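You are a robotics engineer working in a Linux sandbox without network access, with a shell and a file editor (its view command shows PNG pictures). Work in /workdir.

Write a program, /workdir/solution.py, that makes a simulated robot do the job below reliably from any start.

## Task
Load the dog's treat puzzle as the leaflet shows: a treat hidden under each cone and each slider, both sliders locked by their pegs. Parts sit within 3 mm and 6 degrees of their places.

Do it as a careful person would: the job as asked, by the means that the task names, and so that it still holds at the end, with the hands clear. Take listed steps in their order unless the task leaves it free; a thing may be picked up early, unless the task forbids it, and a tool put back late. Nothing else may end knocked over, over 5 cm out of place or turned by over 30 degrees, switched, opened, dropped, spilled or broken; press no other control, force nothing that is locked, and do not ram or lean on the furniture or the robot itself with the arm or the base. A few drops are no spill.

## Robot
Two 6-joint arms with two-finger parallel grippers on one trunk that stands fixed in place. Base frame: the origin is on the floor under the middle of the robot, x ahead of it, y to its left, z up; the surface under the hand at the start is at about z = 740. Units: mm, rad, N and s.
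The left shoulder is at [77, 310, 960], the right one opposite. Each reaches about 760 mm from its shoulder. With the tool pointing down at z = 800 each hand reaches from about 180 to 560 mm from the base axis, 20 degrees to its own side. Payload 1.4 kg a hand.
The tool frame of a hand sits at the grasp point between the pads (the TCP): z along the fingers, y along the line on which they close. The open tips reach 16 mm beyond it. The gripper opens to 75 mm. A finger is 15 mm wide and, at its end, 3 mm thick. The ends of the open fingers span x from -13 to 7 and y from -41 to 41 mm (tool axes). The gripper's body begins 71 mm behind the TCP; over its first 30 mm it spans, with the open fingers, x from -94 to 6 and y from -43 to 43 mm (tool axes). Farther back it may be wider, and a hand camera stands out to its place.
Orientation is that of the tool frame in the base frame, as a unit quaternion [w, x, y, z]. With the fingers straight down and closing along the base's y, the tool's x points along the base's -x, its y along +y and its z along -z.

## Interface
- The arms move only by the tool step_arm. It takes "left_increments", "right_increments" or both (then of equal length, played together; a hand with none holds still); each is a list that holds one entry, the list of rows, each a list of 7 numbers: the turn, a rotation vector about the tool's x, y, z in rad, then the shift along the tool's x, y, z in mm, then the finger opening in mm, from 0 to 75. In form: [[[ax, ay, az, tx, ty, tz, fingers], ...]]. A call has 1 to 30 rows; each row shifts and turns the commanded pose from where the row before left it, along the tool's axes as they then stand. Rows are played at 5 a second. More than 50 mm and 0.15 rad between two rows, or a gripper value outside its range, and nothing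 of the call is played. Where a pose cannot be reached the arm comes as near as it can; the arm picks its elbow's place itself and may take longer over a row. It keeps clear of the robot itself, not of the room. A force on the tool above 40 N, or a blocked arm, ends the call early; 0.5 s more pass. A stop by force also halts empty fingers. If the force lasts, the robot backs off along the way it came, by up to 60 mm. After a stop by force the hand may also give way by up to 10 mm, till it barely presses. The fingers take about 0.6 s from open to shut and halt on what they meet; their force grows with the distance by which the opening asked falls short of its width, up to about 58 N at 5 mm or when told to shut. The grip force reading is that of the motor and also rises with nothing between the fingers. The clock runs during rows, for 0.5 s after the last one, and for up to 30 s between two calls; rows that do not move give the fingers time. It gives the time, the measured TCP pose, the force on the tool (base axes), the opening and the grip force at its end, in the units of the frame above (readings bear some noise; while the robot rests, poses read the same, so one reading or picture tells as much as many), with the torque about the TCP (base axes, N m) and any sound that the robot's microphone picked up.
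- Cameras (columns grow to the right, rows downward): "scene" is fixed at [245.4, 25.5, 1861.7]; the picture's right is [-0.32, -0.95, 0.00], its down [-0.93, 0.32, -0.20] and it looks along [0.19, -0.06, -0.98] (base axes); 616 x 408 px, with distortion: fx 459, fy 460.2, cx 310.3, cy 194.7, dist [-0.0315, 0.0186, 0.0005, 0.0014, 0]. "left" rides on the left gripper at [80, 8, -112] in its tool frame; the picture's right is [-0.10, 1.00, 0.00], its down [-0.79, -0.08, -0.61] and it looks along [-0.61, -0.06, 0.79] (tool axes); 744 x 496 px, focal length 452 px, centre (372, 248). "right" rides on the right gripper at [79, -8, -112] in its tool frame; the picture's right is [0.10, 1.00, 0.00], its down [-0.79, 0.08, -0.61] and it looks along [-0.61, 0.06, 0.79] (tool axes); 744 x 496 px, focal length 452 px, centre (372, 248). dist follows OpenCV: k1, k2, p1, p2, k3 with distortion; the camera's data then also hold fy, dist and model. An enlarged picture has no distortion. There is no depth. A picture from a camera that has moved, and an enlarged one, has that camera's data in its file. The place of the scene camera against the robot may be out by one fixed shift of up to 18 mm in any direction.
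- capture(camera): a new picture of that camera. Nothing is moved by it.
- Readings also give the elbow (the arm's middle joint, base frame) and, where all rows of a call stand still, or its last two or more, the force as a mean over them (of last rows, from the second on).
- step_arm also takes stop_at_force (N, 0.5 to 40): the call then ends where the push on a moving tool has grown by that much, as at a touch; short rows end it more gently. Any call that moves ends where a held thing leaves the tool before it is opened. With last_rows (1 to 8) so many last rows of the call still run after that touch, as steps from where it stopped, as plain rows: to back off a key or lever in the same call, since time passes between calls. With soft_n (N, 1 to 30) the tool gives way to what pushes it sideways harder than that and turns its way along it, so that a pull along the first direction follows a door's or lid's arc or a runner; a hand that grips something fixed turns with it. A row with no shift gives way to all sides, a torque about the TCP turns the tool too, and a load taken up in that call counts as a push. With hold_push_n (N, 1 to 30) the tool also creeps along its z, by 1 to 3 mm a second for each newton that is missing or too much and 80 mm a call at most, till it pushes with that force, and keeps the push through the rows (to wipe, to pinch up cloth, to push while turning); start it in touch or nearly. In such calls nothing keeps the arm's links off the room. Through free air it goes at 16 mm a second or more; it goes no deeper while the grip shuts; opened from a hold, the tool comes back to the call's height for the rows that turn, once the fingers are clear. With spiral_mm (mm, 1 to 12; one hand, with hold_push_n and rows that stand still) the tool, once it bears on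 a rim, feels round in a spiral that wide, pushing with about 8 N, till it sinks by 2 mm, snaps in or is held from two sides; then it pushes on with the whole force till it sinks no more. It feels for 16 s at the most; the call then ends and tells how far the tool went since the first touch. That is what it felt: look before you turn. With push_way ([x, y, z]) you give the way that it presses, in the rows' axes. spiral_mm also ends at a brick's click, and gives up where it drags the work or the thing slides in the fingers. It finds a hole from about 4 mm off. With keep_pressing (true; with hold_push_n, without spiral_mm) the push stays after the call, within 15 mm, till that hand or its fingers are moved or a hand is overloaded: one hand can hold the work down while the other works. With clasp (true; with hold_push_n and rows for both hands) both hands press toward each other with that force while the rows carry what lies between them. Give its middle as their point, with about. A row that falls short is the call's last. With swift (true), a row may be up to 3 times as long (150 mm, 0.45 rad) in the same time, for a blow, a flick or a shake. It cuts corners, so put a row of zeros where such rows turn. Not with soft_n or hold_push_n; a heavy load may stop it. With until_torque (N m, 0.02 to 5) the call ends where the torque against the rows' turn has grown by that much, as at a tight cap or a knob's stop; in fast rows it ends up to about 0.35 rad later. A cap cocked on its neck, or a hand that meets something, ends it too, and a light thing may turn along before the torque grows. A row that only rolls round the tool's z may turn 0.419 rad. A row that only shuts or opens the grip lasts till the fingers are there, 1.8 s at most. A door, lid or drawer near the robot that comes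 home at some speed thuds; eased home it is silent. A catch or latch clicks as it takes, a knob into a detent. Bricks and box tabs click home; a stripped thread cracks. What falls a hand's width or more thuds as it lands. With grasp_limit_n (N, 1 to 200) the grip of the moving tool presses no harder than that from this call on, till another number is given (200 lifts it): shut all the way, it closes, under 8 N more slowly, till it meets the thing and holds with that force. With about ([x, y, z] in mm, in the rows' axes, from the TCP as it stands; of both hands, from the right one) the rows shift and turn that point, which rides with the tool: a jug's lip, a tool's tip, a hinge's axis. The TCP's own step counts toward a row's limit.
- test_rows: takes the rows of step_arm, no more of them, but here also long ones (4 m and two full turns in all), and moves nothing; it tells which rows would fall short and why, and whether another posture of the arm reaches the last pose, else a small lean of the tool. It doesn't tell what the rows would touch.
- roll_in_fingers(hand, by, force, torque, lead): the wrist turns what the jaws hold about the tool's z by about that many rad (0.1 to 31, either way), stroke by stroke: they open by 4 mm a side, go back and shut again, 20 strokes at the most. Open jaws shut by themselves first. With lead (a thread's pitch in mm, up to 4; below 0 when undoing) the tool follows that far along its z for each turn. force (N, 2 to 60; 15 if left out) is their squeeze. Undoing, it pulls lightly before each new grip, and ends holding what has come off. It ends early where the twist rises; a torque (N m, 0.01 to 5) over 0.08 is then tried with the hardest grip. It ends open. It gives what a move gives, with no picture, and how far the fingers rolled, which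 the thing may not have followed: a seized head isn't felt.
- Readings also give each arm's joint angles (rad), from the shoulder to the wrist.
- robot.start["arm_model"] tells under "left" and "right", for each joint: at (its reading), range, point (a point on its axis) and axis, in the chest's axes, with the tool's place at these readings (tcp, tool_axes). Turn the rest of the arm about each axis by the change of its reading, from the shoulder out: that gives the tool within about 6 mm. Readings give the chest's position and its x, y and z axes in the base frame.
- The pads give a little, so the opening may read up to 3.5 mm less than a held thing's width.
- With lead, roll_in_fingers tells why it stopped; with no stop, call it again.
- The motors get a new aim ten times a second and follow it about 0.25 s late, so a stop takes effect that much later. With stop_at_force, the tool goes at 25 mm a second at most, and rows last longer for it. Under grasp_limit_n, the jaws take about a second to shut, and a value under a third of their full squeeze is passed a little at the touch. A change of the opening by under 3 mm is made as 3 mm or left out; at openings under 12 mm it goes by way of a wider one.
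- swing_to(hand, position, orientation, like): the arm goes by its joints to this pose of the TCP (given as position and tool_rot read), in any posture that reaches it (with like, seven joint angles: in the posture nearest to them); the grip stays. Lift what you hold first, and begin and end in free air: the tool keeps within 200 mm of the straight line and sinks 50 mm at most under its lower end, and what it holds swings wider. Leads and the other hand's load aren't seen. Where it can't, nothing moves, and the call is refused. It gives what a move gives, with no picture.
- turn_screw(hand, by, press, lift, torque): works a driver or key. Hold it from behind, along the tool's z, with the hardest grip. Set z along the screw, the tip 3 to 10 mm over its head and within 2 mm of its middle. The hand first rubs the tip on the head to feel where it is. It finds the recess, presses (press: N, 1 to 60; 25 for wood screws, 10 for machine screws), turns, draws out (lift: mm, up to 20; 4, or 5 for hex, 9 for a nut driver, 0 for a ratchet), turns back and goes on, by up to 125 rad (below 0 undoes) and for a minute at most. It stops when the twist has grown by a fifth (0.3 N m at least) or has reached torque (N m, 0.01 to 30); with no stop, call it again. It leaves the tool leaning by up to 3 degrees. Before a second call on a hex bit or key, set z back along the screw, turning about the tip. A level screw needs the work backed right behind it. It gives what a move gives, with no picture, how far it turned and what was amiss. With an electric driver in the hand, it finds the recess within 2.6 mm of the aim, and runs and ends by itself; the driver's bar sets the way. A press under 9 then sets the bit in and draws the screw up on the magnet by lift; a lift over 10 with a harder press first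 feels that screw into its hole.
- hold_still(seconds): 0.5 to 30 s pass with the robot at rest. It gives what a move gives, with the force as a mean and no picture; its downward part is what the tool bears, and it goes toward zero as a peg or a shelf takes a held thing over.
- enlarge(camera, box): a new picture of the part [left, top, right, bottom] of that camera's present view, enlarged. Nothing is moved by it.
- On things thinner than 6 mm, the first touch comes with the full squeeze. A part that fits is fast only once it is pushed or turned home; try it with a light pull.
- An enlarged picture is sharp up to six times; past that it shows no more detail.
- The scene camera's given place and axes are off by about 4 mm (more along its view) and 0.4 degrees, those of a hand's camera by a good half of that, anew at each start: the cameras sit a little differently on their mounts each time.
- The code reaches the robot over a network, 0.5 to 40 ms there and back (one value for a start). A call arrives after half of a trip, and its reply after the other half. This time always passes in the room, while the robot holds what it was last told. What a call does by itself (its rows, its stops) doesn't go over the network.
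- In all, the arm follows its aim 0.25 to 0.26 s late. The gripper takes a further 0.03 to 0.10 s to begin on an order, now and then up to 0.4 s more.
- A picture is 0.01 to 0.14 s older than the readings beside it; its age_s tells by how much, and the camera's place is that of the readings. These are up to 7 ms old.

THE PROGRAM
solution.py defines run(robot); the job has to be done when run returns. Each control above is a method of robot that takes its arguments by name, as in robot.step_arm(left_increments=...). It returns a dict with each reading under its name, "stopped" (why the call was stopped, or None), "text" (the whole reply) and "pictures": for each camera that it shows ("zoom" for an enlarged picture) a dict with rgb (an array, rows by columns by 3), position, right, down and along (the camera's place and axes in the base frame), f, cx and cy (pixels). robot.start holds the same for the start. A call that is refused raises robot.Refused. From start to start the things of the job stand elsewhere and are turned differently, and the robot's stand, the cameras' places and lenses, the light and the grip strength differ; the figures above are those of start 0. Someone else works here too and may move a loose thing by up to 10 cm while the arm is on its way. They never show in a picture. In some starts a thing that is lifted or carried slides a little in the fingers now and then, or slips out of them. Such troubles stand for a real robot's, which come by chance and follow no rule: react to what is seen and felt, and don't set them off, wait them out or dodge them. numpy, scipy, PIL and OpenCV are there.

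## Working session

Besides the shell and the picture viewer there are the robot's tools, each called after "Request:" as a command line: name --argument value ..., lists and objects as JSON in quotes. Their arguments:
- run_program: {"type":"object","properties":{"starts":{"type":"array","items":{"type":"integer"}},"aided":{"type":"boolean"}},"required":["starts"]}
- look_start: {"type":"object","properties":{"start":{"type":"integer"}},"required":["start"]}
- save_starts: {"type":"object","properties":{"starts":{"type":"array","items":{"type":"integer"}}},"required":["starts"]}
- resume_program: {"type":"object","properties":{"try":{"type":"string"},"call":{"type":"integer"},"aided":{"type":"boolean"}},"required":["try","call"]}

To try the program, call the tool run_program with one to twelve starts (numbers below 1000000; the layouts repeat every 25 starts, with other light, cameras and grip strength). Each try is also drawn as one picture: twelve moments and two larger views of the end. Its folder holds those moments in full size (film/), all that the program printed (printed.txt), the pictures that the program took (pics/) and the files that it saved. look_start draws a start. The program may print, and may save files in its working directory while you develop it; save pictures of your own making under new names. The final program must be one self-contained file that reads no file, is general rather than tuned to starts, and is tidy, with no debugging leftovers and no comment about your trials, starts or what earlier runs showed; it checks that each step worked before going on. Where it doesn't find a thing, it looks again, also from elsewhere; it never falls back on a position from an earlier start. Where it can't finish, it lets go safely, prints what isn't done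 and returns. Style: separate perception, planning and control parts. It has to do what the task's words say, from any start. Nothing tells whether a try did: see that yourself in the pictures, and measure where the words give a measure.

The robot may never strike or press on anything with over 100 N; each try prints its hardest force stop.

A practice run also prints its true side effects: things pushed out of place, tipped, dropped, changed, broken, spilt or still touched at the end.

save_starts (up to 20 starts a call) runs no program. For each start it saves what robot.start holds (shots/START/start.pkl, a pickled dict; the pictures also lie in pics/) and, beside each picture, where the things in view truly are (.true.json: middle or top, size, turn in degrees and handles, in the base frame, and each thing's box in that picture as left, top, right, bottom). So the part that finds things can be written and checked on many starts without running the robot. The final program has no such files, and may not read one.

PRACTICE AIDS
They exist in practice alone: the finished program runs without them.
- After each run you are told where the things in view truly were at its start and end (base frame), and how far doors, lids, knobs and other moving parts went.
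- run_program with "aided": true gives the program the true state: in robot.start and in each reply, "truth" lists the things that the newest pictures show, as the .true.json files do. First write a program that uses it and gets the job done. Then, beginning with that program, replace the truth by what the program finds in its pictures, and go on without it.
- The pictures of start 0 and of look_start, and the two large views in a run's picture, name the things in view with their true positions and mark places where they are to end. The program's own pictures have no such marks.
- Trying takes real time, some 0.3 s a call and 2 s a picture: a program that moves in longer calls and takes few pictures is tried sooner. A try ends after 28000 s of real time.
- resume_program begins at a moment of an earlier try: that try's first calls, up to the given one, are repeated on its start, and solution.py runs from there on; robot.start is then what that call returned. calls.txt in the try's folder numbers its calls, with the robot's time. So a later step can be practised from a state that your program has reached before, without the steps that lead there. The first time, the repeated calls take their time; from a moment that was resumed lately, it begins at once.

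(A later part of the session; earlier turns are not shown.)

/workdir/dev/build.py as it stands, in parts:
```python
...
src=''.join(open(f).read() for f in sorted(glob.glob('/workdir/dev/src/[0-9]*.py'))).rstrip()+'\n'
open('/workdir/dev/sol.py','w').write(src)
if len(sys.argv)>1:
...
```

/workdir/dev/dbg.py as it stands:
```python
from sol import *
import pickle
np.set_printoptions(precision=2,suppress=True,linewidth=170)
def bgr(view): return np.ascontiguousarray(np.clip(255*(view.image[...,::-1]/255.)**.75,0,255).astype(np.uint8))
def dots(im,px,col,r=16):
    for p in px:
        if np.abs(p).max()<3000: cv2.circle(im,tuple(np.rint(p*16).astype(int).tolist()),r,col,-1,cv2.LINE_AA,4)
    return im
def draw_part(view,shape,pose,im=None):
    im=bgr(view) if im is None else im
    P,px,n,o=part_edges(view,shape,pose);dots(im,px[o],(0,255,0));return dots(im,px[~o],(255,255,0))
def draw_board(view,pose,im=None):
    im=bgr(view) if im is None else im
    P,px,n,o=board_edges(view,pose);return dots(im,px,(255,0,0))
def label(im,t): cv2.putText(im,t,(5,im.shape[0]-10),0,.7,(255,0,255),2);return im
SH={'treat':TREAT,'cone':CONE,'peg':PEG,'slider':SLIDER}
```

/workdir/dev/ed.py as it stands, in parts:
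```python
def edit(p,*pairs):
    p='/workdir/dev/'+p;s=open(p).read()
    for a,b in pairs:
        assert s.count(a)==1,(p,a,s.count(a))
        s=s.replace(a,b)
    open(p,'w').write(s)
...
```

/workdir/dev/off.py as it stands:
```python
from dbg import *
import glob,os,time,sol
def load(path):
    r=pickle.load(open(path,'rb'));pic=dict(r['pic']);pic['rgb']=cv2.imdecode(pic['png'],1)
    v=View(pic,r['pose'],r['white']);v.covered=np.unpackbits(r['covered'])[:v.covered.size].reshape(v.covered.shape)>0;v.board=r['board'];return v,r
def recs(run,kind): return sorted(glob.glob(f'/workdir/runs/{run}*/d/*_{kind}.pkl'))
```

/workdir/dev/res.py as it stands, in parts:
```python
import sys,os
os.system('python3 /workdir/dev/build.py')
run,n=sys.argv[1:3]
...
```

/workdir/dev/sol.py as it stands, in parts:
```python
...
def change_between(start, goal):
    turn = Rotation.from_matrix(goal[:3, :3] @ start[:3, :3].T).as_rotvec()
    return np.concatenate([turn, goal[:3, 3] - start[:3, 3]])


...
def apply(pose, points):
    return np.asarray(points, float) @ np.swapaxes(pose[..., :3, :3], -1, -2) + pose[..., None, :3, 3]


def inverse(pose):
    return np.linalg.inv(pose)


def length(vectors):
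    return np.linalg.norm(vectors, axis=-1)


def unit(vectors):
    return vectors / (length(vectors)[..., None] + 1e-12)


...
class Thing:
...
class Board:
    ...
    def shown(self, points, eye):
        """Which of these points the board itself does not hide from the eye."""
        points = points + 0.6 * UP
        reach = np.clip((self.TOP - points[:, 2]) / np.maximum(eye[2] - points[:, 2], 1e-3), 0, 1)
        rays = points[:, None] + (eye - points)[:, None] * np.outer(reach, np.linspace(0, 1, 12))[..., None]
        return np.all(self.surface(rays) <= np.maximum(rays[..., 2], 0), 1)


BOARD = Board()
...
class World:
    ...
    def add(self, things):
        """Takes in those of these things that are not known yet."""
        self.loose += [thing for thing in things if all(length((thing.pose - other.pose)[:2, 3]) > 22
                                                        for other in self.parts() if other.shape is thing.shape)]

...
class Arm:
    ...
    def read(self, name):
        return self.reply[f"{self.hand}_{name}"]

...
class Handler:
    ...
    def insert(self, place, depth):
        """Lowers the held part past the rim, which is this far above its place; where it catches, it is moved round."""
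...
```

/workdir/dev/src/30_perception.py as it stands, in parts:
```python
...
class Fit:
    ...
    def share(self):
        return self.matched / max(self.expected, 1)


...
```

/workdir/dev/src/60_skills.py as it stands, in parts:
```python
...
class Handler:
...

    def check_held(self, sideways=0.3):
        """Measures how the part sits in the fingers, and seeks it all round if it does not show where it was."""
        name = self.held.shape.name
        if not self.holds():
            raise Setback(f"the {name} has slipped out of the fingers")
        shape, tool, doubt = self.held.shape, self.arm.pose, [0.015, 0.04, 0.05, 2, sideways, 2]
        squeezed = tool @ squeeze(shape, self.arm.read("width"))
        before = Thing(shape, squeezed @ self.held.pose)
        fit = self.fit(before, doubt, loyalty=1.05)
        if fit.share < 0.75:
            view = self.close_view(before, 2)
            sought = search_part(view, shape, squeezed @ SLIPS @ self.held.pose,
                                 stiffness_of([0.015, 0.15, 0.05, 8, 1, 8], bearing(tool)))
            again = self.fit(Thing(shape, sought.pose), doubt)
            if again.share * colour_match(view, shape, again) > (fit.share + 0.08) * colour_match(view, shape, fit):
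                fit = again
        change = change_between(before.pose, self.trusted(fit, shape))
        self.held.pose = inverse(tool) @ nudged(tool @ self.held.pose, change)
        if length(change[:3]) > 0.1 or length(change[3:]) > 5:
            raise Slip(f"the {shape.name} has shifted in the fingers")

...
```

View /tmp/m.png

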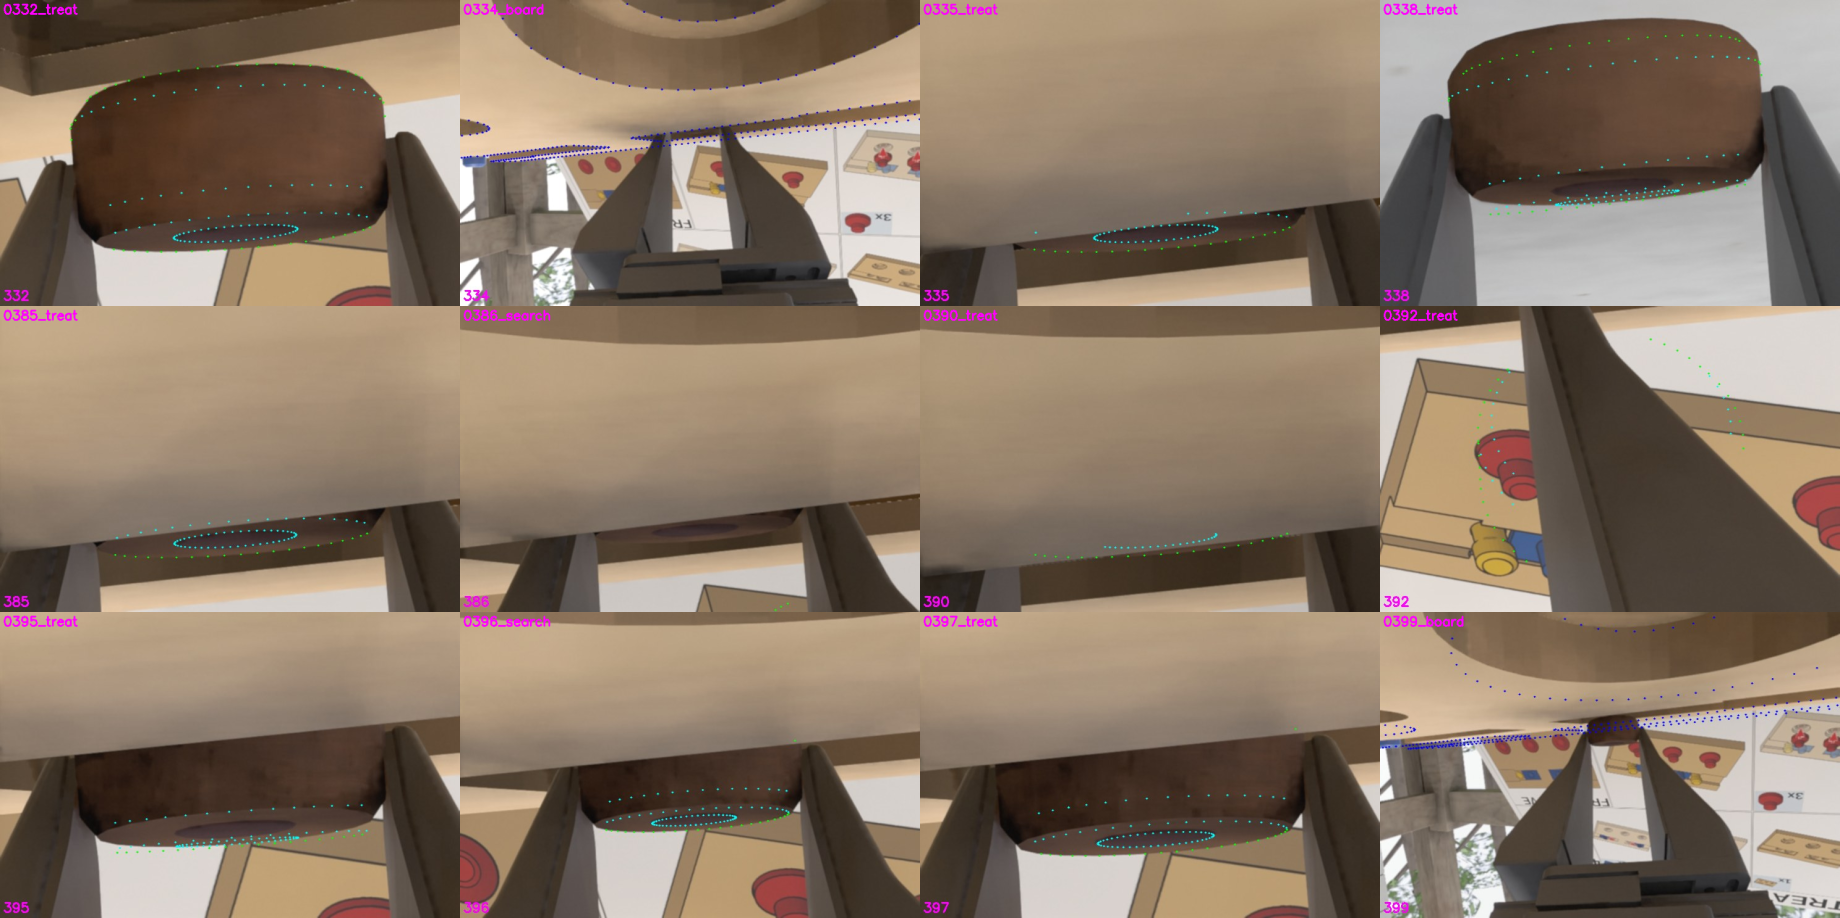

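```bash
cd /workdir/dev; cat > /tmp/t10.py <<'EOF'
import sys; sys.path.insert(0,'/workdir/dev')
from off import *
from collections import defaultdict
out=defaultdict(list)
for p in sorted(glob.glob('/workdir/runs/052*/d/*_part.pkl')+glob.glob('/workdir/runs/050*/d/*_part.pkl')):
    r=pickle.load(open(p,'rb'))
    if r['board'] is None: continue
    sh=SH[r['shape']];b=inverse(r['board'])@r['guess']
    if abs(b[0,3])>160 or abs(b[1,3])>100 or b[2,3]>33: continue
    eye=apply(inverse(r['board']),[r['pose'][:3,3]])[0]
    s=BOARD.shown(apply(b,sh.corners),eye).mean()
    el=np.degrees(np.arcsin(unit(eye-b[:3,3])[2]))
    ch=change_between(r['guess'],r['fit'])
    out[sh.name].append((round(s,2),round(el),round(float(b[2,3])),round(np.degrees(length(ch[:3])),1),round(length(ch[3:]),1),p.split('/')[3][4:]+':'+p.split('/')[-1][:4]))
for k,v in out.items():
    v.sort();print(k,len(v),np.percentile([x[0] for x in v],[0,10,25,50,75]))
    for x in v[:22]: print('   ',*x)
EOF
python3 /tmp/t10.py
```

```text
treat 279 [0.08 0.57 0.76 0.85 0.93]
    0.08 11 18 0.1 0.0 start110:0390
    0.23 17 17 0.4 1.1 start110:0211
    0.26 16 18 0.1 1.0 start110:0216
    0.27 16 18 0.0 0.5 start110:0221
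    0.28 12 19 0.1 0.5 start110:0335
    0.33 16 19 0.4 1.1 start110:0226
    0.35 11 20 0.0 0.2 start110:0241
    0.35 11 20 0.0 0.4 start110:0385
    0.35 12 20 0.0 0.2 start110:0236
    0.35 12 20 0.1 0.2 start110:0231
    0.38 11 20 0.0 0.2 start110:0246
    0.38 12 20 0.1 0.4 start110:0481
    0.38 15 19 0.2 0.4 start110:0229
    0.39 11 21 0.1 0.2 start110:0382
    0.4 11 21 0.1 0.5 start110:0473
    0.4 12 21 0.1 0.1 start110:0489
    0.4 17 20 0.2 0.7 start110:0192
    0.43 11 22 0.4 0.0 start110:0486
    0.43 16 20 0.1 0.6 start110:0208
    0.5 12 23 0.1 0.2 start110:0484
    0.5 13 23 0.1 0.1 start110:0231
    0.5 31 15 0.1 0.1 start250:0294
slider 37 [0.9  0.91 0.94 0.95 0.96]
    0.9 14 22 0.3 0.3 start110:0548
    0.9 23 22 0.2 0.9 start250:0417
    0.91 22 22 0.4 0.1 start250:0440
    0.91 27 19 1.0 1.2 start157:0370
    0.91 31 21 1.0 0.8 start127:0334
    0.92 20 22 0.2 0.3 start126:0360
    0.92 45 22 0.4 0.2 start202:0375
    0.93 23 22 0.3 0.3 start131:0425
    0.93 29 22 0.2 0.2 start259:0332
    0.94 21 22 0.4 0.2 start150:0478
    0.94 30 22 0.4 0.2 start259:0396
    0.95 19 22 0.2 0.1 start250:0361
    0.95 20 22 0.1 0.5 start110:0408
    0.95 20 22 0.6 0.5 start133:0377
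    0.95 21 22 0.2 0.1 start250:0384
    0.95 21 22 0.2 0.3 start110:0643
    0.95 26 22 0.3 0.3 start132:0331
    0.95 26 22 0.5 0.1 start136:0406
    0.95 26 22 0.5 0.2 start128:0394
    0.95 30 22 0.2 0.1 start128:0338
    0.95 31 22 0.1 0.1 start150:0428
    0.95 31 22 0.6 0.2 start133:0321
peg 116 [0.7  0.75 0.81 1.   1.  ]
    0.7 17 8 0.7 2.4 start110:0501
    0.7 17 9 3.5 2.3 start110:0733
    0.7 24 8 0.9 0.5 start157:0468
    0.7 25 8 2.5 2.0 start110:0691
    0.7 25 9 0.1 0.1 start110:0461
    0.7 31 8 0.0 0.1 start128:0493
    0.7 33 8 0.0 0.0 start126:0472
    0.71 28 8 0.1 0.1 start132:0425
    0.73 31 8 0.0 0.1 start136:0499
    0.74 34 9 0.1 0.1 start150:0537
    0.74 39 8 0.1 0.2 start150:0571
    0.75 34 8 0.0 0.1 start133:0474
    0.75 34 8 0.1 0.2 start250:0467
    0.75 35 8 0.0 0.1 start250:0502
    0.75 38 8 0.2 0.2 start259:0490
    0.75 39 8 0.1 0.1 start250:0505
    0.75 46 8 0.0 0.2 start136:0456
    0.76 35 8 0.1 0.1 start133:0433
    0.76 42 8 0.1 0.2 start259:0448
    0.76 51 8 0.3 0.3 start127:0473
    0.77 39 8 0.1 0.1 start134:0447
    0.78 9 27 1.1 0.6 start110:0503
cone 54 [0.75 0.78 0.8  0.82 0.85]
    0.75 29 21 0.1 0.1 start259:0624
    0.78 30 23 0.0 0.0 start202:0618
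    0.78 30 23 0.1 0.2 start128:0619
    0.78 36 22 0.1 0.2 start150:0711
    0.78 37 22 0.2 0.4 start157:0539
    0.78 38 22 0.1 0.2 start110:0832
    0.78 44 22 0.0 0.1 start126:0549
    0.79 34 22 0.1 0.3 start126:0593
    0.79 38 23 0.1 0.3 start259:0575
    0.79 43 22 0.2 0.2 start157:0502
    0.79 47 22 0.1 0.1 start250:0594
    0.8 34 22 0.1 0.1 start127:0687
    0.8 34 22 0.1 0.1 start250:0631
    0.8 34 22 0.1 0.2 start250:0663
    0.8 39 23 0.1 0.3 start132:0502
    0.8 39 23 0.2 0.2 start110:0777
    0.8 43 22 0.2 0.2 start131:0666
    0.8 43 22 0.3 0.4 start129:0570
    0.8 47 22 0.0 0.1 start126:0511
    0.8 50 22 0.2 0.2 start136:0535
    0.8 51 22 0.2 0.4 start202:0532
    0.81 38 22 0.0 0.2 start128:0568
```

```bash
cd /workdir/dev; cat > p1.py <<'EOF'
from ed import *
edit('src/60_skills.py',
('''        before = Thing(shape, squeezed @ self.held.pose)
''','''        before = Thing(shape, squeezed @ self.held.pose)
        if self.hidden_by_board(before):
            return
'''),
('''    def check_held(self, sideways=0.3):''','''    def hidden_by_board(self, thing):
        """Whether the board hides too much of a thing for the camera to measure it."""
        to_board = inverse(self.board)
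        eye = (to_board @ self.arm.pose @ self.arm.mount)[:3, 3]
        return BOARD.shown(apply(to_board @ thing.pose, thing.shape.corners), eye).mean() < 0.5

    def check_held(self, sideways=0.3):'''))
edit('src/30_perception.py',('return self.matched / max(self.expected, 1)','return self.matched / max(self.expected, 30)'))
EOF
python3 p1.py; python3 build.py e2; cat > acc.py <<'EOF'
import sys,glob,re,numpy as np
H={'treat':[(-48,50),(48,50),(-95,-50),(0,-50),(95,-50)],'slider':[(-48,50),(48,50)],'peg':[(-90,50),(90,50)],'cone':[(-95,-50),(0,-50),(95,-50)]}
for run in sorted(glob.glob(f'/workdir/runs/{sys.argv[1]}_*')):
    last={}
    for l in open(run+'/log.txt'):
        if 'TRUTH' not in l: continue
        for n,v,t in re.findall(r'(treat|slider|peg|cone) \[([^\]]*)\] t(\d+)',l):
            p=np.array(v.split(),float);d=np.linalg.norm(np.array(H[n])-p[:2],axis=1)
            if d.min()<10: last[n,d.argmin()]=(d.min(),p[2],int(t))
    F=[np.linalg.norm(np.array(m.split(),float)) for m in re.findall(r'F=\[([^\]]*)\]',open(run+'/log.txt').read())]
    print(run[-8:],' '.join(f"{k[0][0]}{v[0]:.1f}"+(f'/t{v[2]}' if v[2]>1 else '') for k,v in sorted(last.items(),key=lambda x:x[0][0],reverse=True)),'maxF',round(max(F)))
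EOF
python3 acc.py 052; python3 acc.py 050
```

```text
start110 t1.3 t1.5 t1.3 t0.8 t2.5 s1.2 s1.2 p1.1 p1.0 c1.3 c1.3 c0.1 maxF 21
start126 t0.4 t0.5 t0.6 t0.4 t0.3 s0.3 s0.9 p0.5 p0.6 c1.1 c1.6 c0.9 maxF 6
start127 t2.0 t1.4 t1.9 t0.9 t1.2 s1.1 s1.6 p1.2 p0.4 c1.4 c0.9 c1.5 maxF 6
start128 t1.3 t2.3 t1.3 t0.8 t2.7 s0.7 s0.4 p0.7 p0.6 c0.5 c0.8 c0.5 maxF 6
start129 t1.2 t1.1 t1.5 t2.2 t0.5 s0.5 s0.4 p0.5 p0.0 c0.9 c0.5 c0.7 maxF 8
start131 t0.3 t1.7 t1.4 t2.1 t1.7 s1.4 s0.3 p0.4 p0.5 c1.2 c0.7 c1.5 maxF 7
start132 t1.9 t1.8 t1.5 t0.8 t1.3 s1.1 s1.0 p0.8 p0.1 c1.3 c0.4 c0.5 maxF 8
start133 t0.8 t2.0 t0.5 t0.6 t1.6 s0.7 s0.9 p0.6 p1.1 c1.1 c0.9 c1.3 maxF 6
start134 t1.4 t1.8 t0.7 t0.3 t1.3 s1.3 s1.4 p0.7 p0.3 c0.9 c1.0 c0.7 maxF 6
start135 t1.3 t1.5 maxF 4
start136 t1.0 t1.0 t1.0 t2.2 t0.0 s1.4 s1.0 p0.0 p1.4 c0.0 c1.0 c1.4 maxF 6
start250 t0.7 t1.9 t0.6 t1.1 t1.8 s0.8 s1.6 p1.0 p0.6 c0.6 c0.6 c0.8 maxF 6
start110 t1.1 t1.0 t1.2 t1.8 t1.2 s0.2 s1.2 p0.4 p0.4 c0.4 maxF 7
start150 t0.6 t1.2 t1.9 t2.2 t0.3 s0.6 s0.8 p0.4 p0.6 c0.4 c1.0 c0.3 maxF 7
start157 t0.7 t0.5 t1.6 t1.0 t1.2 s0.3 s1.6 p0.8 p1.6 c1.0 c0.4 c1.2 maxF 6
start202 t1.3 t1.6 t2.1 t1.1 t2.5 s0.8 s1.1 p1.2 p1.2 c1.3 c0.6 c0.3 maxF 7
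start250 t0.7 t1.1 t1.1 t1.4 t0.3 s0.4 s0.8 p0.9 p0.6 c1.2 c1.1 maxF 6
start259 t2.7 t0.9 t1.3 t2.0 t1.4 s0.3 s0.6 p0.7 p1.1 c0.7 c0.4 c1.0 maxF 5
```

```bash
cd /workdir/dev; cat > lint.py <<'EOF'
import ast,re,collections
src=open('/workdir/dev/sol.py').read();tree=ast.parse(src)
words=collections.Counter(re.findall(r'[A-Za-z_]\w*',re.sub(r'"""[\s\S]*?"""','',src)))
defs=set()
for n in ast.walk(tree):
    if isinstance(n,(ast.FunctionDef,ast.ClassDef)): defs.add(n.name)
    if isinstance(n,ast.Name) and isinstance(n.ctx,ast.Store): defs.add(n.id)
    if isinstance(n,ast.Attribute) and isinstance(n.ctx,ast.Store): defs.add(n.attr)
    if isinstance(n,ast.alias): defs.add(n.asname or n.name)
print('used once:',sorted(d for d in defs if words[d]<2))
for f in ast.walk(tree):
    if isinstance(f,ast.FunctionDef):
        st={n.id for n in ast.walk(f) if isinstance(n,ast.Name) and isinstance(n.ctx,ast.Store)}|{a.arg for a in f.args.args}
        ld={n.id for n in ast.walk(f) if isinstance(n,ast.Name) and isinstance(n.ctx,ast.Load)}
        u=st-ld-{'_','self'}
        if u: print('unused in',f.name,u)
L=src.split('\n');print(len(L),'lines; over 120:',sum(len(l)>120 for l in L),'max',max(map(len,L)))
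for i,l in enumerate(L,1):
    if len(l)>120: print(i,len(l),l)
EOF
python3 lint.py
```

```text
used once: ['LIP', 'run', 'wrapped']
unused in edges {'eye'}
unused in out_of_the_way {'tool'}
2368 lines; over 120: 28 max 145
182 121     return grid([-6.5 - 0.9 * depth, 5.5 + 0.03 * depth], side * (opening / 2 + np.array([0, thickness])), [TIP - depth])
210 121     joints = [upper[:3, 3], elbow[:3, 3], apply(elbow, [(-60, 0, 0)])[0], wrist[:3, 3], apply(tool, [(-44, 0, -150)])[0]]
212 123     return [np.vstack([a + ball, b + ball]) for a, b in zip(joints, joints[1:])] + [np.vstack(gripper[:, None] + ball / 5)]
854 124     """The pixel at which the largest dark patch within reach of a pixel ends in this direction; None if none stands out."""
969 122         pose, share = best_silhouette(lenient, BOARD.block.pieces, blob, on_table(0, 0, np.radians(np.arange(0, 180, 3))))
980 122     best = max((fit_board(view, start, doubt) for start in starts), key=lambda fit: fit.matched * fit.share, default=None)
1065 123         origins = np.clip(middle - size / 2 + grid((-1, 1), (-1, 1)) * np.maximum(span - size, 0) / 2, 0, lens.size - size)
1242 122     return min((transfer for transfer in transfers if np.isfinite(transfer.cost)), key=lambda way: way.cost, default=None)
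1357 145             return flat_view + 0.25 * np.maximum(lift - 9.6, 0) + self.effort(hand, board @ raised(slot.home @ grips, lift), opening, None, True)
1385 122         stops = [{hand: self.pick_costs(hand, Thing(shape, spot), grips, shape.width) for hand in SIDE} for spot in spots]
1450 127                 yield from (transfer(hand, picks[hand] + over_spins(shape, there[hand]) + onward, spot=lying) for hand in SIDE)
1474 121         forwards = np.maximum(0.2 - touches[..., :2, 2] @ unit(self.world.offset(slot)) / length(touches[..., :2, 2]), 0)
1475 129         costs = np.array([0.4 * lift + 1.2 * forwards ** 2 + self.effort(hand, self.world.board @ start @ touches, 0, slot, True)
1503 126         """Joint readings that lead clear of everything to the first goal that allows it, if need be with the arm drawn in."""
1539 126         """The best slot or, failing that, spot on the table for a part that is in the fingers and is free at this opening."""
1544 130         ways += [transfer(DETOUR_COST + 1 + self.landing(hand, held, opening, spot)[0], spot=spot) for spot in self.free_spots(8)]
1587 125         behind = np.concatenate([eyes[:, None] + rays * (TABLE + z - eyes[:, None, 2:]) / rays[..., 2:] for z in (5, 30)], 1)
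1604 123             hindered = self.blindness(tools, thing.middle, thing, not thing.on_board) + self.effort(hand, tools, WIDE_OPEN)
1721 124         here, there = self.calibration.room(self.hand, self.calibration.read_joints(self.hand, np.array([self.pose, goal])))
1733 121         fingers = [np.vstack([finger_corners(self.read("width"), side, depth) for depth in (0, 70)]) for side in (1, -1)]
1841 130             thing.pose = on_table(*thing.pose[:2, 3], heading(thing.pose)) if found.upright else shape.grounded(thing.pose, TABLE)
2100 124         return min(max(shape.width, self.arm.read("width")) + (TREAT_SLACK if shape is TREAT else RELEASE_SLACK), WIDE_OPEN)
2174 126             view.covered |= view.silhouette(arm_pieces(arm.hand, self.calibration.true_joints(arm.hand, arm.pose)), np.eye(4))
2200 122         """Looks for the board with the free hands' cameras: first where it was last seen, or mid-table, then all over."""
2201 127         likely = self.world.table @ moved((TABLE_NEAR + TABLE_FAR) / 2, 0, 0) if self.world.board is None else self.world.board
2225 123             around = apply(view.board @ world.placed.get(slot, slot.home), circle(slot.shape.radius, slot.shape.height, 8))
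2311 129                 return partial(self.carry_out, self.planner.onward(hand, handler.held, handler.free_opening(handler.held.shape)))
2323 121         """Looks at the scene, unless a slip is all that has happened, and does one step; tells whether there was one."""
```

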